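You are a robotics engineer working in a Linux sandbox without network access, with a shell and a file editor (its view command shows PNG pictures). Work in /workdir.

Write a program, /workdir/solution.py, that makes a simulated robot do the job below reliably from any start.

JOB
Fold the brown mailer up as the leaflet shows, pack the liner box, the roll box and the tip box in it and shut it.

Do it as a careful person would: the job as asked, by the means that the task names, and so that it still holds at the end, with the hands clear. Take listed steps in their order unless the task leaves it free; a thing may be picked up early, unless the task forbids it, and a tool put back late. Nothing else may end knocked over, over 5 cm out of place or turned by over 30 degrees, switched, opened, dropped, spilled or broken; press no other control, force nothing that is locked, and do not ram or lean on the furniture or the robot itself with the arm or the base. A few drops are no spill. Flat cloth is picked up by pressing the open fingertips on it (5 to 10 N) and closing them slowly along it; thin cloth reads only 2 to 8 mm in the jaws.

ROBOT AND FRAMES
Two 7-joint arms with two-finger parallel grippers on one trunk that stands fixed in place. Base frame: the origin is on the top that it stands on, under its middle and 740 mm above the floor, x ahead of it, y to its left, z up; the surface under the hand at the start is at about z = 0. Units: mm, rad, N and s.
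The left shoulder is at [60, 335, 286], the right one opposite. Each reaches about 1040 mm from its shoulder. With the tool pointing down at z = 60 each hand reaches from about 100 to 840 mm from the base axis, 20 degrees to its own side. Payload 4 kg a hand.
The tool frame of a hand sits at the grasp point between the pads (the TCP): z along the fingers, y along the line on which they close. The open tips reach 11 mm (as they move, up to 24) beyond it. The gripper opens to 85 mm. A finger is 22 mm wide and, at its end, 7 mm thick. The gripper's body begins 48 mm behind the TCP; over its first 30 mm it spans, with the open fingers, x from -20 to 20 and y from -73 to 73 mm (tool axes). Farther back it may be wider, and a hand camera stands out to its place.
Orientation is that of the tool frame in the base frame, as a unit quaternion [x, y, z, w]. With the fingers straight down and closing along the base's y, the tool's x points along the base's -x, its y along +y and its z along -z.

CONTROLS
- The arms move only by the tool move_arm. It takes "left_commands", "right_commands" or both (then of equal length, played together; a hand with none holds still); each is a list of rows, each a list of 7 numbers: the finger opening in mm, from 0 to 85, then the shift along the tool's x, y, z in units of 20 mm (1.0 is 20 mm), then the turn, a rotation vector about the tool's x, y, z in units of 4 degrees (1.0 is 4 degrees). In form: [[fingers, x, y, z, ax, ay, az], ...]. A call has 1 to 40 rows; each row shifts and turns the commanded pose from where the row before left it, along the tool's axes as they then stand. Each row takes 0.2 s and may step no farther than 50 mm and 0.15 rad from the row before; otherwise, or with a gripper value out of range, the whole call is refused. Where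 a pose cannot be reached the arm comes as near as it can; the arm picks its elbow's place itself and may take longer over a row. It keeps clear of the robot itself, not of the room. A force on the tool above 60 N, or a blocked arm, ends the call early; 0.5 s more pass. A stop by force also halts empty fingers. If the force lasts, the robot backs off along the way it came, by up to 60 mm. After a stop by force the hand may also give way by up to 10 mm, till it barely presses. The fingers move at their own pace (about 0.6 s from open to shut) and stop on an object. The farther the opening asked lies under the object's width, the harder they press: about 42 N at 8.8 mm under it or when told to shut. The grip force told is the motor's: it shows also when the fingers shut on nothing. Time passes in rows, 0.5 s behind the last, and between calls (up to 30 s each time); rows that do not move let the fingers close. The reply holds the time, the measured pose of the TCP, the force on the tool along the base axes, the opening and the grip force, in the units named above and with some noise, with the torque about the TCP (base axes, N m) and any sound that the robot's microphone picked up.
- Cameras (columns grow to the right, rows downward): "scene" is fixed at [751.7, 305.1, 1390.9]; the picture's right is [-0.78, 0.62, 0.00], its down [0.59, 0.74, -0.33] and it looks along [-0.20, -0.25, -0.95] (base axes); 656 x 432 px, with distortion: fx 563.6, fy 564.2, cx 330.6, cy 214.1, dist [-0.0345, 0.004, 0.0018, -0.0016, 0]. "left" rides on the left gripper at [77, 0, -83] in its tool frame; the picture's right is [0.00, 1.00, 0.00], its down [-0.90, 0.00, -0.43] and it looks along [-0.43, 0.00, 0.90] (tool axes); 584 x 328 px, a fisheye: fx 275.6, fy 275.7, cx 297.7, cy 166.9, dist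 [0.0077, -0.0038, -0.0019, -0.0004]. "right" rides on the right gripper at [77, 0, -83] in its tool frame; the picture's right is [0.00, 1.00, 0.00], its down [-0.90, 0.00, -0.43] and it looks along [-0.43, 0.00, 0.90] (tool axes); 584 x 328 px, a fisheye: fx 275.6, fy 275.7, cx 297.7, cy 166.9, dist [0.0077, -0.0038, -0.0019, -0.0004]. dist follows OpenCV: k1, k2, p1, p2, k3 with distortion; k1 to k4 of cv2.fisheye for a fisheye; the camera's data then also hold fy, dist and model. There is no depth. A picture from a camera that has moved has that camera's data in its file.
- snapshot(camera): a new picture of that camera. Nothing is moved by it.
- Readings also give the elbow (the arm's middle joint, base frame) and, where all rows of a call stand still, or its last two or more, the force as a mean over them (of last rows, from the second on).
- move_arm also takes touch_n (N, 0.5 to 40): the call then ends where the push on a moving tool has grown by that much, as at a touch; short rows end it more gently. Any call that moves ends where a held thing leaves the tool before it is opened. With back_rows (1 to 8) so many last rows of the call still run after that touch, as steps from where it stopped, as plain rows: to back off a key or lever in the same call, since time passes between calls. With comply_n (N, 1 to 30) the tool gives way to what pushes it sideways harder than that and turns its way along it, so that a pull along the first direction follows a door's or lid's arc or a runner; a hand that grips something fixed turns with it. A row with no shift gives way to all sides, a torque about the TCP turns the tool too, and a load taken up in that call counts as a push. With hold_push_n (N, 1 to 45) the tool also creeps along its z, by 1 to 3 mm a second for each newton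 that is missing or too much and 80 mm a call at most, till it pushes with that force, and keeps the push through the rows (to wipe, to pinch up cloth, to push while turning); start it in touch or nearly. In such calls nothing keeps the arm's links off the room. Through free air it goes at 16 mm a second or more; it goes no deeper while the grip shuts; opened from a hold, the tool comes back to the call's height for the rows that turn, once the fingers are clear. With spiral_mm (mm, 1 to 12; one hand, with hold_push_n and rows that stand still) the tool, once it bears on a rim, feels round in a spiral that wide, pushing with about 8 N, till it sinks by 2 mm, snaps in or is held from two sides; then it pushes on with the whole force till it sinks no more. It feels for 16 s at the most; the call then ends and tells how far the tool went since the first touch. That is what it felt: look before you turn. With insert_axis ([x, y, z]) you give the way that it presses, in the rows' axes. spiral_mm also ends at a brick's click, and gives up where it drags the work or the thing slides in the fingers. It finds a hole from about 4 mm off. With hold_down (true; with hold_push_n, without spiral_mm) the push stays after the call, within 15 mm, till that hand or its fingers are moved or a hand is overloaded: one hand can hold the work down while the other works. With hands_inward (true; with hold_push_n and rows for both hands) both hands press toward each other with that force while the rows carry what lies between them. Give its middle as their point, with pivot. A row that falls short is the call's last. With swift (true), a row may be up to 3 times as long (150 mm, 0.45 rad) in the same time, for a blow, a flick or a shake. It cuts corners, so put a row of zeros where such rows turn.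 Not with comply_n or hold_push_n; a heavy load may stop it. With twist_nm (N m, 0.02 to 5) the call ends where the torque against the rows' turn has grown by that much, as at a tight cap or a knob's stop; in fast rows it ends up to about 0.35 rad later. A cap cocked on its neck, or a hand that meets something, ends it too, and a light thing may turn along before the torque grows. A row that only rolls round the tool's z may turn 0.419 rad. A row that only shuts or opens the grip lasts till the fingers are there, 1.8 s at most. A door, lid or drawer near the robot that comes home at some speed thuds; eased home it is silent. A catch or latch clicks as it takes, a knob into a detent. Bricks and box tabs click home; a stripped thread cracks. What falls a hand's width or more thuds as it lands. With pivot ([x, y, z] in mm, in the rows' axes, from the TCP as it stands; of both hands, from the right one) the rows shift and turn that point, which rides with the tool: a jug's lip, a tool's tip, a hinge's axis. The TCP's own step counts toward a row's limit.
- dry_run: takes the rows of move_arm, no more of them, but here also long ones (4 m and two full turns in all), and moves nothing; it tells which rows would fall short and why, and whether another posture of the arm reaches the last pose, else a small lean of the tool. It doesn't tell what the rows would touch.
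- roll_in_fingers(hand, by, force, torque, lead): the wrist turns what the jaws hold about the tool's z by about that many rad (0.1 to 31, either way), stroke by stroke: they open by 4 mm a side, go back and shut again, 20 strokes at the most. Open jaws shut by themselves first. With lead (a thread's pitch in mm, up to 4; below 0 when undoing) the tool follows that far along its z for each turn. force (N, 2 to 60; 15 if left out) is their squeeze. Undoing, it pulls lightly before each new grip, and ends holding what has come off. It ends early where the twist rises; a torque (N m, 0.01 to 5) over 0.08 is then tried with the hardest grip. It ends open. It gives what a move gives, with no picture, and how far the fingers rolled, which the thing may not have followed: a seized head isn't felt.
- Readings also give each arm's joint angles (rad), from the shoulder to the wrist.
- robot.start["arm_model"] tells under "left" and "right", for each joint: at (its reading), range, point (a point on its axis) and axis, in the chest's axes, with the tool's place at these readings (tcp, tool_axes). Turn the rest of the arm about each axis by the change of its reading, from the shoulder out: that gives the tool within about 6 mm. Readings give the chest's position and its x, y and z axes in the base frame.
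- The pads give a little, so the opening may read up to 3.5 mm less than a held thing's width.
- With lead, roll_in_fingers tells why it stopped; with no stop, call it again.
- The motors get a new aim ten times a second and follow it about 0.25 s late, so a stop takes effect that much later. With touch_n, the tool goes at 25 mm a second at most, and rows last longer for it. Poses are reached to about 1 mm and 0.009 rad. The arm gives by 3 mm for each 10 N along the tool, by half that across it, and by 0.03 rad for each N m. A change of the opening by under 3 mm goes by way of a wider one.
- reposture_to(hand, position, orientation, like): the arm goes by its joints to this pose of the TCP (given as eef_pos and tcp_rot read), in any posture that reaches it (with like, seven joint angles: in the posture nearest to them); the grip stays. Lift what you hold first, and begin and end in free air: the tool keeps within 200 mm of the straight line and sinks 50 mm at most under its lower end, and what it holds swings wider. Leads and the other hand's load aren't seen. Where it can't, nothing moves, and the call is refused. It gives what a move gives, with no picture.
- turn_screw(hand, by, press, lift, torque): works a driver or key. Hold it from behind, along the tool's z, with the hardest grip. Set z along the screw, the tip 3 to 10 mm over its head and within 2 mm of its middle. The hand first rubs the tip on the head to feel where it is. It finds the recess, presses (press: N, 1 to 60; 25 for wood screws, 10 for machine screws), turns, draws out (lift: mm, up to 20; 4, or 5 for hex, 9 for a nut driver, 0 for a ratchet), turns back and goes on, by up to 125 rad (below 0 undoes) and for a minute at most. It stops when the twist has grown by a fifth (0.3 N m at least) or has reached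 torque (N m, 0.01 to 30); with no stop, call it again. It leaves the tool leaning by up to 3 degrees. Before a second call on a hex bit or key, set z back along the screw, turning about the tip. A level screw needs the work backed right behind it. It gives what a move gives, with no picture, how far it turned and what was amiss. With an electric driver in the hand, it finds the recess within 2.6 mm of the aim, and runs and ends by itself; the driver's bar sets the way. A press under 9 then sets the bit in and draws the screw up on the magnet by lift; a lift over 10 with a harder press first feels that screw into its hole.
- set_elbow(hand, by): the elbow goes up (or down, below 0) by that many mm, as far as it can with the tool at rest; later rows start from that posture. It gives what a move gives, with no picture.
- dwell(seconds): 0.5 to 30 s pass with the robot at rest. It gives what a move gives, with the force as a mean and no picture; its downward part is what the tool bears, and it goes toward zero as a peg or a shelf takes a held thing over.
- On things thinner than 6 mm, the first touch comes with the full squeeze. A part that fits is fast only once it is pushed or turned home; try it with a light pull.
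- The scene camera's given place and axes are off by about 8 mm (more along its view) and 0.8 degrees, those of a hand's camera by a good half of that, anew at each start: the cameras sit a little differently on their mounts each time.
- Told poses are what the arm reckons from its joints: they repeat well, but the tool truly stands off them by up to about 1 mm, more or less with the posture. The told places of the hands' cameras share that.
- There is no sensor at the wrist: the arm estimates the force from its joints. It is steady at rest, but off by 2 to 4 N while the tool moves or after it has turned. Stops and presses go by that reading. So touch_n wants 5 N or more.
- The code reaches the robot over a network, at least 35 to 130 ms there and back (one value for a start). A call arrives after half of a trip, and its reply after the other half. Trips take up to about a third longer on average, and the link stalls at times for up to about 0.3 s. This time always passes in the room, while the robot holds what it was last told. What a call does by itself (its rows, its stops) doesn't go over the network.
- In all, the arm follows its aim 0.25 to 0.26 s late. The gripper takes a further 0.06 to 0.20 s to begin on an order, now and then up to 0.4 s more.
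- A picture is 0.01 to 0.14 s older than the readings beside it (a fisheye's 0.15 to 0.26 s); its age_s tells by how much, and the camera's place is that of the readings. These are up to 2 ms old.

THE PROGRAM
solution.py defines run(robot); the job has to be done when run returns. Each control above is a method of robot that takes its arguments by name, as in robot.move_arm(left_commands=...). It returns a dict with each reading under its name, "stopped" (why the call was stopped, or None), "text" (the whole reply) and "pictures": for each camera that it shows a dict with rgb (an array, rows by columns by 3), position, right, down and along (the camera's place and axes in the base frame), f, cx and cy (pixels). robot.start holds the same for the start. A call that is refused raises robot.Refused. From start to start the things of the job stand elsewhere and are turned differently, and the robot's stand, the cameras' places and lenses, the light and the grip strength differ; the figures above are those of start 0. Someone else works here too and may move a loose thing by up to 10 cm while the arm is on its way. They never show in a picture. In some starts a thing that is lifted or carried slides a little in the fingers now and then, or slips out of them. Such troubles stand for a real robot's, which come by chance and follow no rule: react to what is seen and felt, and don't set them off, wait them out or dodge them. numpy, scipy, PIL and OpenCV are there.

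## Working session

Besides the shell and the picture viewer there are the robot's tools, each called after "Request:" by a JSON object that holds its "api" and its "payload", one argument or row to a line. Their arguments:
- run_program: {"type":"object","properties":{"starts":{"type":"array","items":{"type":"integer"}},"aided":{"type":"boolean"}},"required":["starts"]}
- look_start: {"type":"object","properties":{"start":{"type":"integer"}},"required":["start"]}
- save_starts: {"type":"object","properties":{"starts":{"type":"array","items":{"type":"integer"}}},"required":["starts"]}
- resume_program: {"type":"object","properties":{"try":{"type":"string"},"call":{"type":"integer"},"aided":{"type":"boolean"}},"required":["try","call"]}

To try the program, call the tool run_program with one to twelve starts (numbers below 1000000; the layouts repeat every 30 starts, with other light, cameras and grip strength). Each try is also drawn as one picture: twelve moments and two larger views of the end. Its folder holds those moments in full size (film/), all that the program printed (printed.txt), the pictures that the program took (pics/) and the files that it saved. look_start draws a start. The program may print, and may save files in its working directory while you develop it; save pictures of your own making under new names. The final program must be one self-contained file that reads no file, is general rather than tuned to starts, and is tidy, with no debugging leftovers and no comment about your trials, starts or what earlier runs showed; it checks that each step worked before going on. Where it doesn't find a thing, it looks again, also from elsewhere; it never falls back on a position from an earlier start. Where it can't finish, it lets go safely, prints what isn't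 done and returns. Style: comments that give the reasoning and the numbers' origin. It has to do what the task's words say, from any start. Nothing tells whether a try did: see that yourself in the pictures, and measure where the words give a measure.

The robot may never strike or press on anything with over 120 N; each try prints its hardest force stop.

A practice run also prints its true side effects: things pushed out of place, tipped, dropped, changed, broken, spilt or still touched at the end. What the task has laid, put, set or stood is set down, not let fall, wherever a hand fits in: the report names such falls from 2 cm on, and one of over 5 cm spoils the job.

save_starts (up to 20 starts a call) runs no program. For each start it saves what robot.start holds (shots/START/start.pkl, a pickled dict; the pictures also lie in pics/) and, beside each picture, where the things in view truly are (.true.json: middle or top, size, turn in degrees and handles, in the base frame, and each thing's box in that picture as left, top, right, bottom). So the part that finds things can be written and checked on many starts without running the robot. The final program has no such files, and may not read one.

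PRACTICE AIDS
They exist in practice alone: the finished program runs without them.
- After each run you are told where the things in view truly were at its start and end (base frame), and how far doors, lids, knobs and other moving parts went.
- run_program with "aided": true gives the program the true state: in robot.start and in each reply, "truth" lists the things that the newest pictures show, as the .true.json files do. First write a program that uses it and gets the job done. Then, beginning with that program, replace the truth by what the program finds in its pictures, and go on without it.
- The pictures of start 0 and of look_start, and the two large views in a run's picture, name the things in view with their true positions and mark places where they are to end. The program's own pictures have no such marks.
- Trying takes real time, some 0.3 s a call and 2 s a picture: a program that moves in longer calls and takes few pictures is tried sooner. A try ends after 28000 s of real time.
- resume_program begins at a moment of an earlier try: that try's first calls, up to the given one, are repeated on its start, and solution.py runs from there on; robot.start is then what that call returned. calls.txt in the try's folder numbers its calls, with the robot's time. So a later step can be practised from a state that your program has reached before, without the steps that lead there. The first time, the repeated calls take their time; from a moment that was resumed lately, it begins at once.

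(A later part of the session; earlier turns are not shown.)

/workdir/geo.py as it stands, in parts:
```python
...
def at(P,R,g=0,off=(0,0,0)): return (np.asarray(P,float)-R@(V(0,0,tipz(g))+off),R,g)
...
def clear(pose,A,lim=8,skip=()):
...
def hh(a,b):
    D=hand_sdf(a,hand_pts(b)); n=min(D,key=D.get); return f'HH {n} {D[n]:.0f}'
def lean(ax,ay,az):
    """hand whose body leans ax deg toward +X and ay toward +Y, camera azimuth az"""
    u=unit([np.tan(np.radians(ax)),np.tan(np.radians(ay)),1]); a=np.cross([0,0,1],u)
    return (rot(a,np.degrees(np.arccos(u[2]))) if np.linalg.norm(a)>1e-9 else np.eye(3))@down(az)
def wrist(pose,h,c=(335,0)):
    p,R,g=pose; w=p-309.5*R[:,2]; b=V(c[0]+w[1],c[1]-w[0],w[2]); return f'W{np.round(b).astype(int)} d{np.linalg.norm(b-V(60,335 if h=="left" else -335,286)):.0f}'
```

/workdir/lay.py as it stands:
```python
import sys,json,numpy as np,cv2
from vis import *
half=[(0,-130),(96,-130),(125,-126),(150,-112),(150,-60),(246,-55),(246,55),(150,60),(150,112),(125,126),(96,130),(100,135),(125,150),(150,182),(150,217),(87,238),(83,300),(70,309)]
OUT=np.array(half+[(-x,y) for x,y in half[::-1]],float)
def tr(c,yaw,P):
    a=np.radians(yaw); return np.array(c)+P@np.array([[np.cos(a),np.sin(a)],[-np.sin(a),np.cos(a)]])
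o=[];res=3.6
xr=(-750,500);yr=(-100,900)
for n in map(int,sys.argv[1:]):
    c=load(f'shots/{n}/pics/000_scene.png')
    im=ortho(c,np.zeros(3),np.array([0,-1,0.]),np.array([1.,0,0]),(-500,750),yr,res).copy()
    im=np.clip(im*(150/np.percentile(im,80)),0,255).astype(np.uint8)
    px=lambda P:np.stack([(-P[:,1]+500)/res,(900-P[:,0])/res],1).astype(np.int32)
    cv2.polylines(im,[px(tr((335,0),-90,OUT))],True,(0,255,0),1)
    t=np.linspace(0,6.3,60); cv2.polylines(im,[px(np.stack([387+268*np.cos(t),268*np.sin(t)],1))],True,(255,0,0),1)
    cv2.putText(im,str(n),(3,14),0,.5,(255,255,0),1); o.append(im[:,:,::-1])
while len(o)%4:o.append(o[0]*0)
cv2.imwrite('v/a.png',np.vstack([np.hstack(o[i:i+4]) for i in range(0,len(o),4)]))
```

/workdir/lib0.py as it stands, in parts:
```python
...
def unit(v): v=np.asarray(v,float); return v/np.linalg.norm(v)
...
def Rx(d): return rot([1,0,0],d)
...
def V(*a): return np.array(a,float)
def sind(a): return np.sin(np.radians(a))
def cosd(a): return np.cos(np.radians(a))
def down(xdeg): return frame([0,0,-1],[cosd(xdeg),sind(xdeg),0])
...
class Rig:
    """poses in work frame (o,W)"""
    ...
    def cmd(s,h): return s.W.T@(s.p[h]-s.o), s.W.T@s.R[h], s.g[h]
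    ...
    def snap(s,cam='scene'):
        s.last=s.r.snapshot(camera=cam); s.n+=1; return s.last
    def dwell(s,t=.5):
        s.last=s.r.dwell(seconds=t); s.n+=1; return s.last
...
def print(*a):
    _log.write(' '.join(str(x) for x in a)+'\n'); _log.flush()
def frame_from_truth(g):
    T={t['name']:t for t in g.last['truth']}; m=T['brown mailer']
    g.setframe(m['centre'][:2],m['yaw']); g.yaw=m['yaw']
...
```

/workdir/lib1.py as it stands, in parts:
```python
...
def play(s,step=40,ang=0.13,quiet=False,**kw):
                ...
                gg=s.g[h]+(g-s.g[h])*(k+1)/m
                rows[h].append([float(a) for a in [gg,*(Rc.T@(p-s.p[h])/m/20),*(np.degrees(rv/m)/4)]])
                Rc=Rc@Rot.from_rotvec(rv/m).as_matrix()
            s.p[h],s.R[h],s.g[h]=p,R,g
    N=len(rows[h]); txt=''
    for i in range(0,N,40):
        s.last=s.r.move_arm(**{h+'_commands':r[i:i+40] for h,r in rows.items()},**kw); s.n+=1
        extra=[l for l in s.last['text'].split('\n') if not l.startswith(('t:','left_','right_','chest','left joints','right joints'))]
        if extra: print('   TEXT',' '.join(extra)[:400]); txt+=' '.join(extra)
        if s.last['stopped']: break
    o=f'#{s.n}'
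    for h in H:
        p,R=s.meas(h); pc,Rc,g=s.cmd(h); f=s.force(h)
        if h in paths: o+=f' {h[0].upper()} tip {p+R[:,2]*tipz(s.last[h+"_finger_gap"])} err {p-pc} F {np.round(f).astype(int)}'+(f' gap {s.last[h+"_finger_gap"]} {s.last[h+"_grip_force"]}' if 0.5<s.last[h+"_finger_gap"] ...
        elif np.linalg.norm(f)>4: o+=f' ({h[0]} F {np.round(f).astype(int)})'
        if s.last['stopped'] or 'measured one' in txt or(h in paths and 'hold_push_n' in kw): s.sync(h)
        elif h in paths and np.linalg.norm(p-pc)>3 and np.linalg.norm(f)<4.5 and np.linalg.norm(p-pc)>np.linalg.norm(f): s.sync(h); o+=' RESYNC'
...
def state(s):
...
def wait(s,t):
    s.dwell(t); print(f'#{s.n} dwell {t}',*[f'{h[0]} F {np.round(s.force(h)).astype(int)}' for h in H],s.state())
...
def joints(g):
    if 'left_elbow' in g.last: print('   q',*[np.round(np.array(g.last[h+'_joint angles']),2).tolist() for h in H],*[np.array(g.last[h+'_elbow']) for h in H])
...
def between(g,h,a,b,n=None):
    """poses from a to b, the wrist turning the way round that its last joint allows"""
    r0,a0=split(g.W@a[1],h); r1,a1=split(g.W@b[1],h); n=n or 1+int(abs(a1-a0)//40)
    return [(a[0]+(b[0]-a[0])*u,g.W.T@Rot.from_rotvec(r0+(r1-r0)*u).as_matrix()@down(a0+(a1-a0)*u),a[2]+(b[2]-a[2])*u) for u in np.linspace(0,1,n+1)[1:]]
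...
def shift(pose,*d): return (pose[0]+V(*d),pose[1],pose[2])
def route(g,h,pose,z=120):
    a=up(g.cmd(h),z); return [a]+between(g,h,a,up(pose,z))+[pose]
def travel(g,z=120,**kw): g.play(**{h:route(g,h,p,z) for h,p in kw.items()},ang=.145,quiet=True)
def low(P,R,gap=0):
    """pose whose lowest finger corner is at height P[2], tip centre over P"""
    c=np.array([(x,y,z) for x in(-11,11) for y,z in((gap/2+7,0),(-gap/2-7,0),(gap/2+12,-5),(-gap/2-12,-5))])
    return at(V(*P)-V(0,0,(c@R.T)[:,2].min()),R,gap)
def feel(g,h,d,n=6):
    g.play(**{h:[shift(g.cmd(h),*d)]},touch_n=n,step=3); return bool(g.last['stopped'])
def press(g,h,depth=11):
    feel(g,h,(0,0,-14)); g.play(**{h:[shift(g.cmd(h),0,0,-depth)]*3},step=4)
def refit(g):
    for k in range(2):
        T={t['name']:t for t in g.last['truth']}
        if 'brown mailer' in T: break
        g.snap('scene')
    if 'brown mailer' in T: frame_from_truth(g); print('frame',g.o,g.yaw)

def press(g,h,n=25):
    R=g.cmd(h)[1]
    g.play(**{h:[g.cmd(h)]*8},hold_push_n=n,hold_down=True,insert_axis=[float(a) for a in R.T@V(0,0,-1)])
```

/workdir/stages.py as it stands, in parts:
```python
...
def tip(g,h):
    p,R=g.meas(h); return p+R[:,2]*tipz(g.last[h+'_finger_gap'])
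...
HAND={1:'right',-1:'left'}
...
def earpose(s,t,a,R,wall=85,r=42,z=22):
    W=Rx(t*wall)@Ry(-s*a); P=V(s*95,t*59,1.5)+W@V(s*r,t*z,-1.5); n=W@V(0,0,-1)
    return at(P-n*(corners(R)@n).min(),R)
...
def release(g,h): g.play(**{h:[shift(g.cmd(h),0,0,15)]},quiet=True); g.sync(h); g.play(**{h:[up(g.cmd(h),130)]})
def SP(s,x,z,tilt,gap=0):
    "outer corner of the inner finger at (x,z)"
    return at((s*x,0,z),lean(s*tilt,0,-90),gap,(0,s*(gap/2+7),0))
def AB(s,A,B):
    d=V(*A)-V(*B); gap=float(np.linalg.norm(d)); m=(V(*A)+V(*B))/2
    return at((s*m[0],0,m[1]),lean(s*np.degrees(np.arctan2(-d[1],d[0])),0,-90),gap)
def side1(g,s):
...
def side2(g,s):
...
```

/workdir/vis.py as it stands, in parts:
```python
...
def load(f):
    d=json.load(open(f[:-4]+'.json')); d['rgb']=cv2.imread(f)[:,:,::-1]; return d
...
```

```bash
cd /workdir && cat >> stages.py <<'EOF'
def look(g): g.snap('scene'); print(g.state())
def front(g,top=155):
    Hd=low((-10,12,6),lean(10,42,180)); X=-30
    travel(g,80,right=Hd,left=at((X,-139,6),down(90),0,(11,0,0)))
    press(g,'right',40)
    feel(g,'left',(0,0,-12)); z=g.cmd('left')[0][2]-24.2; g.play(left=[shift(g.cmd('left'),0,0,.3)],quiet=True)
    feel(g,'left',(0,16,0)); y=g.cmd('left')[0][1]+11; print('edge',y,z)
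    def A(a,r,ln,n,dy=0): return at((X,y+dy+71-r*cosd(a)+n*sind(a),z+1.5+r*sind(a)+n*cosd(a)),lean(0,-ln,90),0,(11,0,0))
    g.play(left=[A(0,60,0,-1.2)]*3,step=3)
    dy=tip(g,'left')[1]+11-y-1
    g.play(left=[A(a,60+a/60,0,-1.2) for a in range(4,61,8)])
    g.play(left=[A(60,80,0,-1.2),A(40,90,8,0),A(8,85,15,0)],step=15)
    g.play(left=[A(20,58,15,-1.5,dy)]+[A(a,55,15,-1.5,dy) for a in range(30,top,12)]+[A(top,55,15,-1.5,dy)]*3,step=15)
    g.wait(30)
    g.play(left=[A(a,55,15,-1.5,dy) for a in range(top-10,50,-12)]+[A(60,100,15,0)],step=20)
    g.play(right=[shift(g.cmd('right'),0,20,70)]); refit(g)
def back2(g,top=160):
    B=lambda x,y,z,ax,ay:at((x,y,z),lean(ax,ay,90),0,(-11,0,0))
    g.play(right=[B(106,152,119,-8,37),B(50,152,118,-8,37)],step=15)
    g.play(right=[B(45,141,70,10,37),B(45,130,28,10,37),B(45,124,17,10,37)],step=10)
    D=lambda a,r=55,ln=32:B(45,59+r*cosd(a)+1.5*sind(a),r*sind(a)+1.5-1.5*cosd(a),10,ln)
    g.play(right=[D(24,62,37),D(35,61,37),D(48,58,37),D(62,55,37)],step=10)
    g.play(right=[D(a) for a in range(76,137,12)],step=15)
    g.play(right=[D(147),D(top),D(top),D(top)],step=15); look(g)
    g.wait(30)
    g.play(right=[D(a) for a in range(top-10,70,-12)]+[shift(D(75),0,50,30)],step=20)
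    g.play(left=[shift(g.cmd('left'),0,0,100)]); refit(g); look(g)
def hold(g,s,n=40):
    h=HAND[-s]; travel(g,130,**{h:at((-s*40,0,7),lean(-s*3,0,-90))}); press(g,h,n)
def earposes(s,t,top=153):
    L=[(0,4),(0,4),(3,3),(6,0),(10,0),(12,0),(12,0),(12,0)] if t<0 else [(52,4),(52,2),(48,0),(40,0),(22,-3),(15,-5),(15,-8),(15,-10)]
    return [earpose(s,t,a,lean(s*l[0],l[1],-90),wall=78 if a<0 else 86,z=18 if t<0 or a>60 else 24) for a,l in zip((-15,0,25,50,80,110,135,top),L)]
def ears(g,s):
    h=HAND[s]
    for t in(-1,1):
        P=earposes(s,t)
        out=shift(P[0],s*45,0,10) if t>0 else P[0]
        g.play(**{h:route(g,h,out,110)+[P[0]]},quiet=True)
        g.play(**{h:P[1:5]},step=15); g.play(**{h:P[5:]+P[-1:]},step=15)
        g.wait(30)
        g.play(**{h:P[6:3:-1]+[shift(P[4],s*25,0,0),shift(P[4],s*35,0,70)]},step=25)
def nudge(g,s):
    h=HAND[s]; N=lambda b,x=70:at((s*x,59+215*cosd(b),215*sind(b)),down(-90),0,(11,0,0))
    g.play(**{h:route(g,h,shift(N(33),s*150,0,0),130)+[N(33)]},quiet=True)
    g.play(**{h:[N(b) for b in range(39,82,7)]},step=15); look(g)
    g.play(**{h:[N(66),shift(N(66),0,0,80),shift(N(66),s*80,-150,80)]}); look(g)
    F=lambda y,z=50:at((s*70,y,z),lean(s*5,-3,-90),0,(-11,0,0))
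    travel(g,110,**{h:F(-100)}); g.play(**{h:[F(-60)]*2},step=10)
    g.play(**{h:[F(-80),F(-80,110)]},step=10); look(g)
def back(g):
    n=unit([.316,.949,0]); E=V(103,232.7,0); R=down(71.6)
    travel(g,130,left=low((45,-20,6),lean(-10,-15,-90)),right=at(E+9*n+V(0,0,6),R,0,(-11,0,0)))
    press(g,'left',40)
    feel(g,'right',(0,0,-12)); g.play(right=[shift(g.cmd('right'),0,0,.3)],quiet=True)
    feel(g,'right',-16*n); e=g.cmd('right')[0]-V(0,0,24.2)-11*n; print('edge',e)
    def A(a,pre): return at(V(e[0],e[1]-102.6,e[2]+1.2)+Rx(a)@(V(0,102.6,-1.2)-pre*n),R,0,(-11,0,0))
    g.play(right=[A(0,8)]*3,step=3,quiet=True)
    g.play(right=[A(a,8) for a in range(3,46,6)])
    B=lambda x,y,z,ax,ay:at((x,y,z),lean(ax,ay,90),0,(-11,0,0))
    g.play(right=[A(45,-10),B(106,248,35,10,12),B(106,245,12,18,22)],step=15)
    def C(r,a,x,ax,ay): return B(x,59+r*cosd(a),1.5+r*sind(a),ax,ay)
    g.play(right=[C(170,6,106,18,22),C(165,15,106,18,24),C(162,28,106,18,28),C(158,40,106,18,32),C(152,52,106,18,37)],step=15)
    back2(g)
EOF
cat > solution.py <<'EOF'
exec(open('/workdir/stages.py').read())
def run(robot):
    g=Rig(robot); g.n=6; frame_from_truth(g)
    front(g); back(g)
    a=shift(g.cmd('right'),170,50,30)
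    g.play(right=[shift(g.cmd('right'),0,40,0),a]+between(g,'right',a,(V(200,-40,130),lean(10,0,-90),0)),quiet=True)
    hold(g,1); ears(g,1); look(g); release(g,'left')
    g.play(left=[(V(-150,-40,130),down(-90),0)],quiet=True); refit(g)
    hold(g,-1); ears(g,-1); look(g); refit(g); nudge(g,-1); refit(g); side1(g,-1); side2(g,-1)
EOF
python3 - <<'EOF'
exec(open('geo.py').read())
src=open('stages.py').read()
import re
def grab(n): return [m for m in re.findall(r'(?ms)^def .*?(?=^\S|\Z)',src) if m.startswith('def '+n+'(')][-1]
for n in('corners','earpose','earposes'): exec(grab(n))
s=-1;Hd=at((-s*40,0,2),lean(-s*3,0,-90))
print(clear(Hd,{'FW':86,'BW':86,'FE':92,'BE':92,'lid':-15},12))
for t in(-1,1):
  for a,p in zip((-15,0,25,50,80,110,135,150),earposes(s,t)):
    A={'FW':84,'BW':84,'lid':-12,'LFE':max(a,0) if t<0 else 88,'LBE':max(a,0) if t>0 else 0}
    print(t,a,hh(p,Hd),wrist(p,'left'),clear(p,A,10))
EOF
```

```text
RFE:link 3, RFE:palm 11, RBE:link 3, RBE:palm 11
-1 -15 HH link 75 W[270 131 346] d298 FW:link 2, LFE:pad 9, LFE:back 8, LFE:link -3
-1 0 HH link 70 W[285 137 351] d307 FW:link -2, LFE:pad -4, LFE:link -5
-1 25 HH link 71 W[295 158 352] d301 FW:link 6, LFE:pad -1, LFE:back -3, LFE:link -4
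-1 50 HH link 67 W[296 170 353] d295 LFE:pad 3, LFE:back -0, LFE:link -3
-1 80 HH link 54 W[314 174 351] d307 LFE:pad 4, LFE:back 0, LFE:link -0
-1 110 HH link 36 W[319 164 349] d317 LFE:pad 4, LFE:back 1, LFE:link 0
-1 135 HH link 18 W[316 146 349] d324 LFE:pad 3, LFE:back 1, LFE:link 2
-1 150 HH link 6 W[308 134 348] d325 LFE:pad 0, LFE:back -1, LFE:link 1
1 -15 HH back 140 W[437 395 225] d386 LLW:link 9
1 0 HH back 137 W[416 400 230] d366 LBE:pad -2
1 25 HH back 132 W[391 387 249] d337 LBE:pad -0
1 50 HH link 118 W[372 347 283] d313 LBE:pad 0
1 80 HH link 73 W[340 240 331] d299 LBE:pad 3, LBE:back 1, LBE:link 6
1 110 HH link 40 W[323 180 344] d310 LFE:pad 9, LFE:link 6, LBE:pad 3, LBE:back 1, LBE:link 4
1 135 HH link 22 W[310 162 342] d309 LFE:link 3, LBE:pad 3, LBE:back 1, LBE:link 8
1 150 HH link 9 W[308 149 339] d314 LFE:link 10, LBE:pad -1, LBE:link 8
```

```bash
cd /workdir && sed -i 's/z=18 if t<0 or a>60 else 24/z=26/; s/at((-s\*40,0,7),lean(-s\*3,0,-90))/at((-s*37,0,7),lean(-s*1,0,-90))/' stages.py
```

```text
(no output)
```

Request:
{"api": "resume_program", "payload": {
  "try": "019_start27",
  "call": 6,
  "aided": true
}}

```text
start 27: the program ran to its end; ended at 362 s after 95 calls; force stops 5, the hardest at 76 N; side effects: parcel is still touched; picture: runs/027_start27/film.png
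truly, at the start (base frame, mm): brown mailer middle [315.0, -7.0, 2.0], turned -126.0 degrees; liner box middle [215.0, 253.0, 8.0], turned -14.0 degrees; brown mailer inside top [318.0, -10.0, 3.0], turned -126.0 degrees; roll box middle [52.0, 146.0, 8.0], turned 5.0 degrees; tip box middle [642.0, -301.0, 8.0], turned 150.0 degrees; brown mailer tuck flap middle [539.0, -169.0, 2.0], turned to -0.0 degrees (shut 90.0, open 0.0); brown mailer right lid wing middle [400.0, -209.0, 2.0], turned to 0.0 degrees (shut 90.0, open 0.0); brown mailer lid middle [467.0, -117.0, 2.0], turned to -0.0 degrees (shut 90.0, open 0.0); brown mailer left inner wall middle [438.0, 164.0, 2.0], turned to -0.0 degrees (shut 90.0, open 0.0); brown mailer left wall top middle [416.0, 133.0, 2.0], turned to -0.0 degrees (shut 90.0, open 0.0); brown mailer left outer wall middle [393.0, 101.0, 2.0], turned to -0.0 degrees (shut 90.0, open 0.0); brown mailer left front ear middle [310.0, 146.0, 2.0], turned to -0.0 degrees (shut 90.0, open 0.0); brown mailer left back ear middle [461.0, 37.0, 2.0], turned to 0.0 degrees (shut 90.0, open 0.0); brown mailer right back ear middle [319.0, -160.0, 2.0], turned to 0.0 degrees (shut 90.0, open 0.0); brown mailer back wall middle [391.0, -63.0, 2.0], turned to -0.0 degrees (shut 90.0, open 0.0); brown mailer left lid wing middle [533.0, -25.0, 2.0], turned to 0.0 degrees (shut 90.0, open 0.0)
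truly, at the end (base frame, mm): brown mailer middle [383.0, -28.0, 2.0], turned -82.0 degrees; liner box middle [215.0, 253.0, 8.0], turned -14.0 degrees; brown mailer inside top [387.0, -28.0, 3.0], turned -82.0 degrees; tip box middle [642.0, -301.0, 8.0], turned 150.0 degrees; brown mailer front wall middle [315.0, -38.0, 35.0], turned to 72.9 degrees (shut 90.0, open 0.0); brown mailer right front ear middle [354.0, -129.0, 42.0], turned to 88.5 degrees (shut 90.0, open 0.0); brown mailer back wall middle [448.0, -19.0, 37.0], turned to 79.1 degrees (shut 90.0, open 0.0); brown mailer left lid wing middle [477.0, 100.0, 114.0], turned to 0.0 degrees (shut 90.0, open 0.0); brown mailer left back ear middle [438.0, 101.0, 34.0], turned to -16.7 degrees (shut 90.0, open 0.0); brown mailer left front ear middle [291.0, 80.0, 32.0], turned to -17.0 degrees (shut 90.0, open 0.0); brown mailer left outer wall middle [364.0, 104.0, 2.0], turned to 0.0 degrees (shut 90.0, open 0.0); brown mailer right outer wall middle [402.0, -161.0, 2.0], turned to -0.0 degrees (shut 90.0, open 0.0); brown mailer left wall top middle [359.0, 143.0, 2.0], turned to -0.0 degrees (shut 90.0, open 0.0); brown mailer lid middle [493.0, -13.0, 114.0], turned to -30.8 degrees (shut 90.0, open 0.0); brown mailer right back ear middle [472.0, -138.0, 34.0], turned to -14.0 degrees (shut 90.0, open 0.0); brown mailer left inner wall middle [353.0, 180.0, 2.0], turned to -0.0 degrees (shut 90.0, open 0.0)
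truly, parts that move: brown mailer tuck flap turns from 90 (shut) to 0 (open) degrees: -0 at the start, -0.1 to 1.3 on the way, -0.1 at the end; brown mailer right lid wing turns from 90 (shut) to 0 (open) degrees: 0 at the start, 0 to 9.5 on the way, 1 at the end; brown mailer lid turns from 90 (shut) to 0 (open) degrees: -0 at the start, -63 to 52 on the way, -30.8 at the end; brown mailer left inner wall turns from 90 (shut) to 0 (open) degrees: -0 at the start, -0.1 to -0 on the way, -0 at the end; brown mailer left wall top turns from 90 (shut) to 0 (open) degrees: -0 at the start, -0.1 to -0 on the way, -0 at the end; brown mailer left outer wall turns from 90 (shut) to 0 (open) degrees: -0 at the start, -0 to 0.2 on the way, 0 at the end; brown mailer left front ear turns from 90 (shut) to 0 (open) degrees: -0 at the start, -41.5 to 0.2 on the way, -17 at the end; brown mailer left back ear turns from 90 (shut) to 0 (open) degrees: 0 at the start, -32.7 to 0.2 on the way, -16.7 at the end
```

```bash
cd /workdir; ./lg | sed -E 's/\([lr] F[^)]*\)//' | grep -v ': touch$'
```

```text
#8 R tip [-9.8 11.6 5.7] err [0.2 -0.2 -6.5] F [8 0 39] | 
#9 L tip [-30.6 -151.2 -0.3] err [-0.6 -1.1 5.7] F [1 0 0]  | 
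#11 L tip [-30.9 -140.1 0.2] err [-0.3 -4.9 0.2] F [1 -2 -1]  | 
edge -129.0 -0.3000000000000007
#12 L tip [-32.5 -137. 0.] err [-2.4 -7.7 0.] F [-1 -15 2]  | M [-1 3 2] y-1 t0 
#13 L tip [-32.5 -108.1 57.2] err [-2.3 -7.4 3.8] F [-5 -16 12]  | M [-1 4 2] y-1 t0 FW 53 
#14 L tip [-29.6 -153. 9.9] err [0.5 -0.3 -0.4] F [0 -1 1]  | M [-1 4 2] y-1 t0 FW 22 
#15 L tip [-29.5 -19.3 28.7] err [0.5 -2. 5.7] F [-1 -8 13]  | M [-1 4 2] y-1 t0 FW 148 LFE -28 RFE -28 
#16 dwell 30 l F [0 -5 9] r F [6 4 39] | M [-2 4 2] y-1 t0 FW 150 LFE -42 RFE -42 
#17 L tip [-29.8 -119.2 85.1] err [0.2 -0.6 0.2] F [0 0 -1]  | M [-2 4 2] y-1 t0 FW 90 LFE -22 RFE -22 
#18 R tip [-9.8 31.2 58.7] err [0.3 -1. -16.8] F [1 3 1] RESYNC | M [-2 4 2] y-1 t0 
frame [340. -2. 0.] -91.0
#20 L tip [45.7 -19.4 4.8] err [0.5 0.6 -5.2] F [-10 -4 40]  | 
#21  R tip [108.7 252.3 -0.4] err [-0.5 0.7 5.6] F [1 0 0] | 
#23  R tip [105.6 244. -0.1] err [1.9 6.8 0.] F [1 -1 -1] | 
edge [102.2 233.5 -0.1]
#25  R tip [106. 215.5 71.5] err [2.8 5.9 4.1] F [3 7 4] | lid 42 RLW 10 
#26  R tip [105.2 254.7 8.2] err [-0.3 -0.4 0.2] F [0 0 -1] | lid 12 RLW 1 
#27  R tip [105. 161.5 115.] err [-0.2 0.1 0.1] F [0 4 -2] | BW 26 lid 46 RLW 5 
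#28  R tip [51.4 159.9 111.3] err [0.9 -0.9 -0.1] F [2 2 0] | M [1 0 2] y1 t0 BW 30 lid 41 RLW 1 
#29  R tip [45.9 131.4 10.9] err [1.2 -1.2 0.3] F [1 4 0] | M [1 0 2] y1 t0 BW 22 lid 52 
#30  R tip [46.6 96.5 43.6] err [1.9 1.5 0.9] F [1 7 -2] | M [1 0 2] y1 t0 BW 61 lid 25 
#31  R tip [46.7 35.2 39.8] err [2.2 5.3 4.9] F [2 11 4] | M [1 0 2] y1 t0 BW 128 lid -30 
#32  R tip [47.2 23.5 27.7] err [2.6 6.3 11.7] F [3 11 20] | M [1 0 2] y1 t0 BW 146 LBE -22 lid -59 RBE -22 
| M [1 0 2] y1 t0 
#34 dwell 30 l F [-8 -6 38] r F [3 9 17] | M [1 0 2] y1 t0 BW 148 LBE -33 lid -63 RBE -33 
#35  R tip [46. 133. 78.3] err [1.2 -0.9 -0.2] F [1 1 -1] | M [1 0 2] y1 t0 BW 89 lid -32 RBE -16 
#36 L tip [45.9 -19.7 88.] err [0.1 -0.3 -16.8] F [-1 -2 1] RESYNC | M [1 -1 2] y1 t0 
frame [339. -3. 0.] -90.0
| 
#40 L tip [-37.3 -0.2 1.9] err [-0.1 -0.2 -5.1] F [-7 -7 39]  | BW 81 LBE -16 
#42  R tip [120.1 -23. 31.4] err [3.6 -0.8 1.2] F [-2 -4 -4] | M [0 2 2] y1 t0 FW 92 RFE 71 
#43  R tip [67.4 -28.9 30.7] err [2.7 -0.8 1.] F [-2 -1 -3] | M [0 2 2] y1 t0 FW 81 RFE 150 
#44 dwell 30 l F [-6 -3 38] r F [-2 -1 -2] | M [0 3 2] y0 t0 
#45  R tip [154.4 -21.2 101.9] err [3. 0.9 1.7] F [-2 -2 -5] | M [0 3 2] y0 t0 RFE 89 
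 TEXT the right forearm leant on something, up to 32 N hardest press of base, trunk or arm so far: 47 N stops so far: 1 stopped in row 10 (right hand): the arm was blocked (forearm on something outside); the commanded pose is now the measured one
 TEXT the right forearm leant on something, up to 69 N hardest press of base, trunk or arm so far: 69 N stops so far: 2 stopped in row 5 (right hand): the arm was blocked (forearm on something outside); the commanded pose is now the measured one
#47  R tip [153.2 91.3 64.] err [47.9 70.9 26.8] F [-3 -5 -4] | M [0 3 2] y1 t0 
 TEXT hardest press of base, trunk or arm so far: 69 N stops so far: 2
#48 R tip [63.7 29.4 29.1] err [-0.4 0.1 -0.5] F [-2 -2 -4] | M [-8 -1 2] y0 t0 BW 74 RBE -14 
#49 dwell 30 l F [-1 -1 2] r F [-3 -2 -2] | M [-7 -1 2] y0 t0 
 TEXT hardest press of base, trunk or arm so far: 69 N stops so far: 2
#50 R tip [150. 21.9 100.4] err [0.1 0.2 0.2] F [-2 -2 -3] | M [-7 -1 2] y0 t0 
| M [-7 -1 2] y0 t0 
 TEXT hardest press of base, trunk or arm so far: 69 N stops so far: 2
 TEXT hardest press of base, trunk or arm so far: 69 N stops so far: 2
#53 L tip [-35.8 1.5 106.4] err [0.1 0.1 0.6] F [-1 -1 2] | M [-7 -1 2] y0 t0 
 TEXT hardest press of base, trunk or arm so far: 69 N stops so far: 2
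frame [338. 4. 0.] -90.0
 TEXT hardest press of base, trunk or arm so far: 69 N stops so far: 2
 TEXT hardest press of base, trunk or arm so far: 69 N stops so far: 2
#56 R tip [36.7 0.4 2.1] err [-0.3 0.3 -4.9] F [5 -7 40] | 
 TEXT hardest press of base, trunk or arm so far: 69 N stops so far: 3, the hardest at 67 N stopped in row 6 (left hand): the force on the tool passed its limit at 67 N (the readings are from after the stop); the commanded pose is now the measured one
 TEXT hardest press of base, trunk or arm so far: 69 N stops so far: 4, the hardest at 76 N stopped in row 4 (left hand): the force on the tool passed its limit at 76 N (the readings are from after the stop); the commanded pose is now the measured one
#58 L tip [-140.1 -89.2 52.5] err [-19.2 -65.2 22.6] F [-1 -1 6] | M [0 -1 2] y1 t0 FW 70 LFE -16 
 TEXT hardest press of base, trunk or arm so far: 69 N stops so far: 4, the hardest at 76 N
#59 L tip [-64.4 -26.6 29.5] err [0.3 1.2 -0.2] F [-3 0 1] | M [18 41 2] y8 t0 BW 73 FW 72 
#60 dwell 30 l F [-1 -2 2] r F [-3 -1 -3] | M [18 41 2] y8 t0 
 TEXT hardest press of base, trunk or arm so far: 69 N stops so far: 4, the hardest at 76 N
#61 L tip [-152.3 -21.2 99.8] err [-0.9 0.7 -0.4] F [-1 -3 1]  | M [18 41 2] y8 t0 
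 TEXT hardest press of base, trunk or arm so far: 69 N stops so far: 4, the hardest at 76 N
 TEXT hardest press of base, trunk or arm so far: 69 N stops so far: 4, the hardest at 76 N
#63 L tip [-115.7 23.1 30.1] err [-0.9 1.3 -0.1] F [-1 -2 1] | M [18 42 2] y8 t0 
 TEXT hardest press of base, trunk or arm so far: 69 N stops so far: 4, the hardest at 76 N
#64 L tip [-64.5 30.9 29.7] err [-0.5 1.6 0.] F [-1 -1 1]  | M [18 42 2] y8 t0 
#65 dwell 30 l F [-2 -1 2] r F [-3 -2 -2] | M [18 42 2] y8 t0 
 TEXT hardest press of base, trunk or arm so far: 69 N stops so far: 4, the hardest at 76 N
#66 L tip [-150.4 22.4 100.8] err [-0.6 0.6 0.6] F [-1 -2 2] | M [18 42 2] y8 t0 
| M [18 42 2] y8 t0 
frame [380. -14. 0.] -82.0
 TEXT hardest press of base, trunk or arm so far: 69 N stops so far: 4, the hardest at 76 N
 TEXT hardest press of base, trunk or arm so far: 69 N stops so far: 4, the hardest at 76 N
#69 L tip [-71.6 105. 212.5] err [-1.6 1.3 0.1] F [-2 -1 2]  | BW 102 lid -28 
| 
 TEXT hardest press of base, trunk or arm so far: 69 N stops so far: 4, the hardest at 76 N
#71 L tip [-150.7 8.1 275.9] err [-0.7 0.5 -0.5] F [0 -1 2]  | BW 82 lid -30 
| 
 TEXT hardest press of base, trunk or arm so far: 69 N stops so far: 5, the hardest at 76 N stopped in row 8 (left hand): the force on the tool passed its limit at 60 N (the readings are from after the stop) (hand on the other arm); the commanded pose is now the measured one
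 TEXT hardest press of base, trunk or arm so far: 69 N stops so far: 6, the hardest at 76 N stopped in row 4 (left hand): the force on the tool passed its limit at 60 N (the readings are from after the stop); the commanded pose is now the measured one
#74 L tip [-79.2 -89.1 101.7] err [-9.6 -18.2 52.2] F [-1 0 3] | 
 TEXT hardest press of base, trunk or arm so far: 69 N stops so far: 7, the hardest at 76 N stopped in row 3 (left hand): the force on the tool passed its limit at 60 N (the readings are from after the stop) (hand on the other arm); the commanded pose is now the measured one
#75 L tip [-78.5 -89.4 95.6] err [-9.3 1.6 -13.9] F [-1 0 2]  | M [2 1 2] y0 t0 BW 80 
| M [2 1 2] y0 t0 
frame [381. -16. 0.] -82.0
 TEXT hardest press of base, trunk or arm so far: 69 N stops so far: 7, the hardest at 76 N
#78 L tip [-263.1 0.2 -0.4] err [-0. 0.2 5.6] F [-2 -1 3]  | 
 TEXT hardest press of base, trunk or arm so far: 69 N stops so far: 7, the hardest at 76 N
 TEXT hardest press of base, trunk or arm so far: 69 N stops so far: 7, the hardest at 76 N
#80 L tip [-246.5 0. -0.4] err [0.5 -0.2 -0.3] F [-1 1 0]  | M [5 0 2] y0 t0 
edge 240.03073278212557 -0.3999999999999986
 TEXT hardest press of base, trunk or arm so far: 69 N stops so far: 7, the hardest at 76 N
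#81 L tip [-238.3 -0.2 -0.2] err [0.8 -0.1 -0.1] F [-1 2 0]  | M [12 0 2] y0 t0 
 TEXT hardest press of base, trunk or arm so far: 69 N stops so far: 7, the hardest at 76 N
#82 L tip [-231.7 -0.4 30.7] err [0.4 -0.4 0.1] F [0 0 -2]  | M [12 0 2] y0 t0 
 TEXT hardest press of base, trunk or arm so far: 69 N stops so far: 7, the hardest at 76 N
#83 L tip [-198.8 -0.5 61.3] err [0.8 -0.6 0.4] F [-1 0 1]  | M [12 0 2] y0 t0 
 TEXT hardest press of base, trunk or arm so far: 69 N stops so far: 7, the hardest at 76 N
#84 L tip [-265.3 0.4 3.9] err [0.3 0.3 -0.1] F [0 -1 -3]  | M [12 0 2] y0 t0 
| M [12 0 2] y0 t0 
 TEXT hardest press of base, trunk or arm so far: 69 N stops so far: 7, the hardest at 76 N
#86 L tip [-190.4 -0.3 16.1] err [0.4 -0.4 0.2] F [-1 -1 -1]  | M [12 0 2] y0 t0 
 TEXT hardest press of base, trunk or arm so far: 69 N stops so far: 7, the hardest at 76 N
#87 L tip [-164.6 -0.7 69.6] err [0.5 -0.8 -0.6] F [-1 -2 -1]  | M [12 0 2] y0 t0 
 TEXT hardest press of base, trunk or arm so far: 69 N stops so far: 7, the hardest at 76 N
#88 L tip [-112.8 -0.8 101.9] err [0.5 -0.9 -0.1] F [1 0 -1]  | M [12 0 2] y0 t0 
| M [12 0 2] y0 t0 
 TEXT hardest press of base, trunk or arm so far: 69 N stops so far: 7, the hardest at 76 N
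#90 L tip [-140.9 -1.1 81.6] err [0.5 -1.2 -0.4] F [0 1 0] gap 70.1 0.1  | M [12 0 2] y0 t0 
 TEXT hardest press of base, trunk or arm so far: 69 N stops so far: 7, the hardest at 76 N
#91 L tip [-87.9 -0.7 84.9] err [0.7 -0.7 -0.2] F [0 0 0] gap 70.1 0.0  | M [12 0 2] y0 t0 
| M [12 0 2] y0 t0 
 TEXT hardest press of base, trunk or arm so far: 69 N stops so far: 7, the hardest at 76 N
#93 L tip [-75.8 -1.6 55.4] err [0.8 -1.6 -0.7] F [1 1 0] gap 58.9 0.1  | M [12 0 2] y0 t0 
| M [12 0 2] y0 t0 
 TEXT hardest press of base, trunk or arm so far: 69 N stops so far: 7, the hardest at 76 N
#95 L tip [-84.2 -0.5 36.5] err [0.9 -0.6 -0.1] F [0 -1 0] gap 32.5 0.1  | M [12 0 2] y0 t0 
| M [12 0 2] y0 t0 
 TEXT hardest press of base, trunk or arm so far: 69 N stops so far: 7, the hardest at 76 N
#97 L tip [-92.2 -1.1 31.4] err [-0. -1.2 -0.6] F [1 0 0] gap 16.4 0.1  | M [12 0 2] y0 t0 
 TEXT hardest press of base, trunk or arm so far: 69 N stops so far: 7, the hardest at 76 N
#98 L tip [-94.3 -1.6 31.2] err [0.6 -1.8 -0.8] F [0 1 0] gap 6.8 0.0  | M [12 0 2] y0 t0 
 TEXT hardest press of base, trunk or arm so far: 69 N stops so far: 7, the hardest at 76 N
#99 L tip [-94.3 -1.2 31.6] err [0.6 -1.3 -0.4] F [0 1 0] gap 30.1 0.0  | M [12 0 2] y0 t0 
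 TEXT hardest press of base, trunk or arm so far: 69 N stops so far: 7, the hardest at 76 N
#100 L tip [-94.8 -0.9 110.2] err [0.1 -1.1 0.2] F [0 -1 -2] gap 30.1 0.0  | M [12 0 2] y0 t0 
| M [12 0 2] y0 t0 
```

```bash
cd /workdir
python3 - <<'EOF'
import json,glob,numpy as np
for n in range(30):
    L=None
    for c in('scene','right','left'):
        for t in json.load(open(f'shots/{n}/pics/000_{c}.true.json'))['things']:
            if t['name']=='leaflet': L=t
    if n==0: print(L)
    print(n, L and (L['centre'],L.get('yaw')),end='; ')
EOF
python3 lay.py 27 8 10 21 2>&1 | tail -2; ls v
```

```text
{'name': 'leaflet', 'centre': [616.0, -482.0, 133.0], 'size': [420.0, 193.0, 265.0], 'yaw': 163.0, 'tilt': 0, 'foot_top_z': [0.0, 265.0], 'box': [-11, 84, 102, 351]}
0 ([616.0, -482.0, 133.0], 163.0); 1 None; 2 None; 3 None; 4 None; 5 None; 6 None; 7 None; 8 None; 9 None; 10 ([484.0, -512.0, 133.0], 143.0); 11 None; 12 None; 13 None; 14 None; 15 None; 16 None; 17 None; 18 ([498.0, -649.0, 133.0], 148.0); 19 None; 20 None; 21 None; 22 None; 23 None; 24 None; 25 None; 26 None; 27 None; 28 None; 29 None; a.png
b.png
c.png
grid0.png
grid1.png
grid2.png
grid3.png
grid4.png
```

```bash
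cd /workdir && cat lay.py; python3 - <<'EOF'
import cv2,numpy as np
o=[]
for n in(27,8,10,21,3,9):
    im=cv2.imread(f'shots/{n}/pics/000_scene.png'); im=np.clip(im*1.2,0,255).astype(np.uint8); im=cv2.resize(im,(492,324)); cv2.putText(im,str(n),(4,20),0,.7,(0,255,255),2); o.append(im)
cv2.imwrite('v/b.png',np.vstack([np.hstack(o[:3]),np.hstack(o[3:])]))
EOF
```

```text
import sys,json,numpy as np,cv2
from vis import *
half=[(0,-130),(96,-130),(125,-126),(150,-112),(150,-60),(246,-55),(246,55),(150,60),(150,112),(125,126),(96,130),(100,135),(125,150),(150,182),(150,217),(87,238),(83,300),(70,309)]
OUT=np.array(half+[(-x,y) for x,y in half[::-1]],float)
def tr(c,yaw,P):
    a=np.radians(yaw); return np.array(c)+P@np.array([[np.cos(a),np.sin(a)],[-np.sin(a),np.cos(a)]])
o=[];res=3.6
xr=(-750,500);yr=(-100,900)
for n in map(int,sys.argv[1:]):
    c=load(f'shots/{n}/pics/000_scene.png')
    im=ortho(c,np.zeros(3),np.array([0,-1,0.]),np.array([1.,0,0]),(-500,750),yr,res).copy()
    im=np.clip(im*(150/np.percentile(im,80)),0,255).astype(np.uint8)
    px=lambda P:np.stack([(-P[:,1]+500)/res,(900-P[:,0])/res],1).astype(np.int32)
    cv2.polylines(im,[px(tr((335,0),-90,OUT))],True,(0,255,0),1)
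    t=np.linspace(0,6.3,60); cv2.polylines(im,[px(np.stack([387+268*np.cos(t),268*np.sin(t)],1))],True,(255,0,0),1)
    cv2.putText(im,str(n),(3,14),0,.5,(255,255,0),1); o.append(im[:,:,::-1])
while len(o)%4:o.append(o[0]*0)
cv2.imwrite('v/a.png',np.vstack([np.hstack(o[i:i+4]) for i in range(0,len(o),4)]))
```

View /workdir/v/b.png

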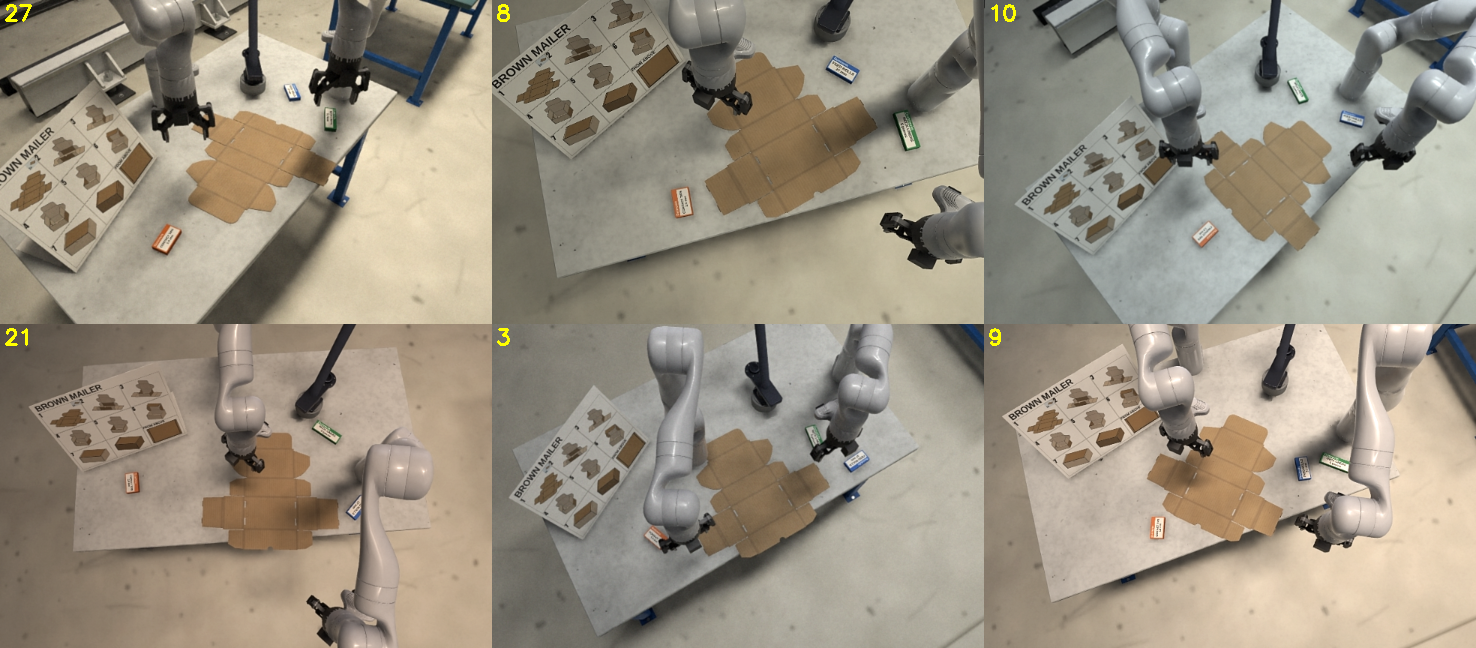

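```bash
cd /workdir
cat >> stages.py <<'EOF'
def earposes(s,t,top=153):
    if t<0: L=[(-45,42,28,0,4),(-20,42,28,0,4),(0,42,28,0,4),(25,42,28,3,3),(50,42,28,6,0),(80,42,28,8,0),(110,42,28,10,0),(135,42,28,10,0),(top,42,28,10,0)]
    else: L=[(-40,52,30,28,-5),(-20,52,30,28,-8),(0,52,30,28,-12),(25,50,30,27,-15),(50,47,30,22,-15),(80,44,28,16,-12),(110,42,28,12,-10),(135,42,28,10,-10),(top,42,28,10,-12)]
    return [earpose(s,t,a,lean(s*ax,ay,90-90*s),wall=82 if a<-30 else 87,r=r,z=z) for a,r,z,ax,ay in L]
def ears(g,s,holds=(30,30)):
    h=HAND[s]
    for t,w in zip((-1,1),holds):
        P=earposes(s,t)
        out=shift(P[0],s*45,0,10) if t>0 else P[0]
        g.play(**{h:route(g,h,out,110)+[P[0]]},quiet=True); joints(g)
        g.play(**{h:P[1:5]},step=15); g.play(**{h:P[5:]+P[-1:]},step=15)
        g.dwell(w)
        g.play(**{h:P[7:4:-1]+[shift(P[5],s*25,0,0),shift(P[5],s*45,0,70)]},step=25)
def nudge(g,s):
    h=HAND[s]; N=lambda b,x=70:at((s*x,59+215*cosd(b),215*sind(b)),down(-90),0,(11,0,0))
    g.play(**{h:route(g,h,shift(N(33),s*150,0,0),130)+[N(33)]},quiet=True)
    g.play(**{h:[N(b) for b in range(39,82,7)]},step=15); look(g)
    g.play(**{h:[N(60),shift(N(60),0,0,100),shift(N(60),s*80,-150,100)]},quiet=True); look(g)
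    F=lambda y,z=50:at((s*75,y,z),lean(s*8,-3,-90),0,(-11,0,0))
    travel(g,110,**{h:F(-100)}); g.play(**{h:[F(-60)]*2},step=10)
    g.play(**{h:[F(-80),F(-80,110)]},step=10); look(g)
def side1(g,s):
    h=HAND[s]; P=lambda *a:SP(s,*a)
    travel(g,110,**{h:P(256,6,0)})
    feel(g,h,(0,0,-12)); z=g.cmd(h)[0][2]-24.2; g.play(**{h:[shift(g.cmd(h),0,0,.3)]},quiet=True)
    feel(g,h,(-s*16,0,0)); x=s*g.cmd(h)[0][0]-7; print('edge',x,z)
    def A(a,r,n=-1.2): return P(x-73+r*cosd(a)-n*sind(a),z+1.5+r*sind(a)+n*cosd(a),0)
    g.play(**{h:[A(0,66)]*3},step=3,quiet=True)
    g.play(**{h:[A(a,66) for a in range(4,69,8)]})
    g.play(**{h:[A(68,85),P(240,70,5),P(258,30,12),P(255,10,15)]},step=15)
    g.play(**{h:[P(230,12,15),P(215,24,20),P(200,36,24),P(186,48,28)]},step=15)
    C=lambda a,r,l=35:P(98.3+r*cosd(a),1.5+r*sind(a),l)
    g.play(**{h:[C(38,100,32),C(50,100)]},step=15)
    g.play(**{h:[C(62,100),C(74,102),C(85,105)]},step=15); look(g)
def side2(g,s):
    h=HAND[s]; P=lambda *a:SP(s,*a)
    g.play(**{h:[P(107,106,35,x) for x in range(10,71,10)]+[P(107,106,35,70)]*2},quiet=True)
    g.play(**{h:[P(90,110,35,70),P(72,110,35,70),AB(s,(117,65),(60,105))]},step=10); look(g)
    g.play(**{h:[AB(s,(112,58),(53,92)),AB(s,(107,52),(49,79)),AB(s,(104,46),(49,66))]}); look(g)
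    g.play(**{h:[AB(s,(102,42),(53,55)),AB(s,(101,38),(60,45)),AB(s,(101,35),(69,38))]}); look(g)
    g.play(**{h:[AB(s,(100.5,33),(78,33)),AB(s,(100.5,32),(84,32)),AB(s,(100.5,32),(84,32))]})
    g.play(**{h:[AB(s,(98,32),(92,32))]*4}); look(g)
    g.play(**{h:[AB(s,(110,32),(80,32))]*3})
    g.play(**{h:[AB(s,(110,110),(80,110))]}); look(g)
_play=Rig.play
def play(s,*a,**k):
    r=_play(s,*a,**k)
    if r['stopped'] and 'touch_n' not in k and 'held thing' not in r['stopped']: raise RuntimeError(r['stopped'])
    return r
Rig.play=play
EOF
sed -i "s/if extra: print('   TEXT',' '.join(extra)\[:400\]); txt+=' '.join(extra)/extra=[l for l in extra if not l.startswith(('hardest','stops so far')) and not l.endswith(': touch')]\n        if extra: print('   TEXT',' '.join(extra)[:300]); txt+=' '.join(extra)/" lib1.py
cat > lg <<'EOF'
#!/bin/bash
cat $(ls -d /workdir/runs/* | tail -1)/log.txt | sed -E 's/ +/ /g; s/\[ /[/g; s/ \]/]/g; s/\([lr] F[^)]*\)//; s/ t0 / /' | grep -v '^| *$'
EOF
cat > chk.py <<'EOF'
exec(open('geo.py').read())
src=open('stages.py').read()
import re
def grab(n): return [m for m in re.findall(r'(?ms)^def .*?(?=^\S|\Z)',src) if m.startswith('def '+n+'(')][-1]
for n in('corners','earpose','earposes','SP','AB'): exec(grab(n))
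EOF
python3 - <<'EOF'
exec(open('chk.py').read())
s=-1;Hd=at((-s*37,0,2),lean(-s*1,0,-90))
for t in(-1,1):
  for a,p in zip((-40,-20,0,25,50,80,110,135,150),earposes(s,t)):
    A={'FW':88,'BW':84 if a<-30 else 90 if a<100 else 82,'lid':-25,'LFE':max(a,-22) if t<0 else 88,'LBE':max(a,-16) if t>0 else -16}
    print(t,a,np.round(p[0]+24.2*p[1][:,2]),hh(p,Hd),wrist(p,'left'),clear(p,A,10))
EOF
```

```text
-1 -40 [-112. -105.   23.] HH block 54 W[253 112 356] d303 FW:link 1, LFE:link -4
-1 -20 [-129.  -91.   28.] HH block 70 W[267 129 361] d302 LFE:pad 3, LFE:back -2, LFE:link 1
-1 0 [-137.  -74.   29.] HH block 70 W[284 137 362] d308 LFE:pad 2, LFE:back -3, LFE:link 3
-1 25 [-140.  -58.   30.] HH block 75 W[294 158 362] d303 LFE:pad 3, LFE:back -1, LFE:link 6
-1 50 [-135.  -39.   31.] HH block 76 W[296 170 362] d297 LFE:pad 3, LFE:back 1, LFE:link 10
-1 80 [-116.  -22.   32.] HH block 62 W[313 162 362] d316 LFE:pad 0, LFE:link 9
-1 110 [-95. -16.  32.] HH block 49 W[319 153 360] d325 LFE:pad 1, LFE:link 7
-1 135 [-77. -19.  32.] HH block 37 W[316 135 360] d333 FW:link 6, LFE:pad 3, LFE:back 0, LFE:link 4
-1 150 [-65. -27.  31.] HH block 29 W[308 123 360] d335 FW:link 0, LFE:pad 1, LFE:back -2, LFE:link 2
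1 -40 [-123.  110.   25.] HH block 122 W[419 279 318] d365 LBE:link 4, LLW:link -0, LLW:palm -2, LLW:block -16, LLW:body -9
1 -20 [-138.   94.   30.] HH block 127 W[388 294 322] d333 LBE:pad 8, LBE:back 3, LLW:block -8, LLW:body 3
1 0 [-147.   76.   31.] HH block 128 W[349 301 320] d293 LBE:pad 3, LBE:back -2
1 25 [-148.   55.   32.] HH block 125 W[313 295 321] d258 LBE:pad 6, LBE:back 1
1 50 [-138.   36.   33.] HH block 106 W[290 260 333] d247 LBE:pad 4, LBE:back 1, LLW:link 10
1 80 [-116.   20.   32.] HH block 75 W[288 206 346] d269 LBE:pad 1
1 110 [-94.  16.  32.] HH block 49 W[295 162 353] d299 LFE:pad 9, LFE:back 4, LFE:link 2, LBE:pad 2
1 135 [-76.  20.  32.] HH block 32 W[298 134 355] d319 LFE:back 8, LFE:link 1, LBE:pad 4, LBE:back 2
1 150 [-64.  28.  31.] HH block 24 W[295 121 353] d325 LBE:pad 3, LBE:back 1
```

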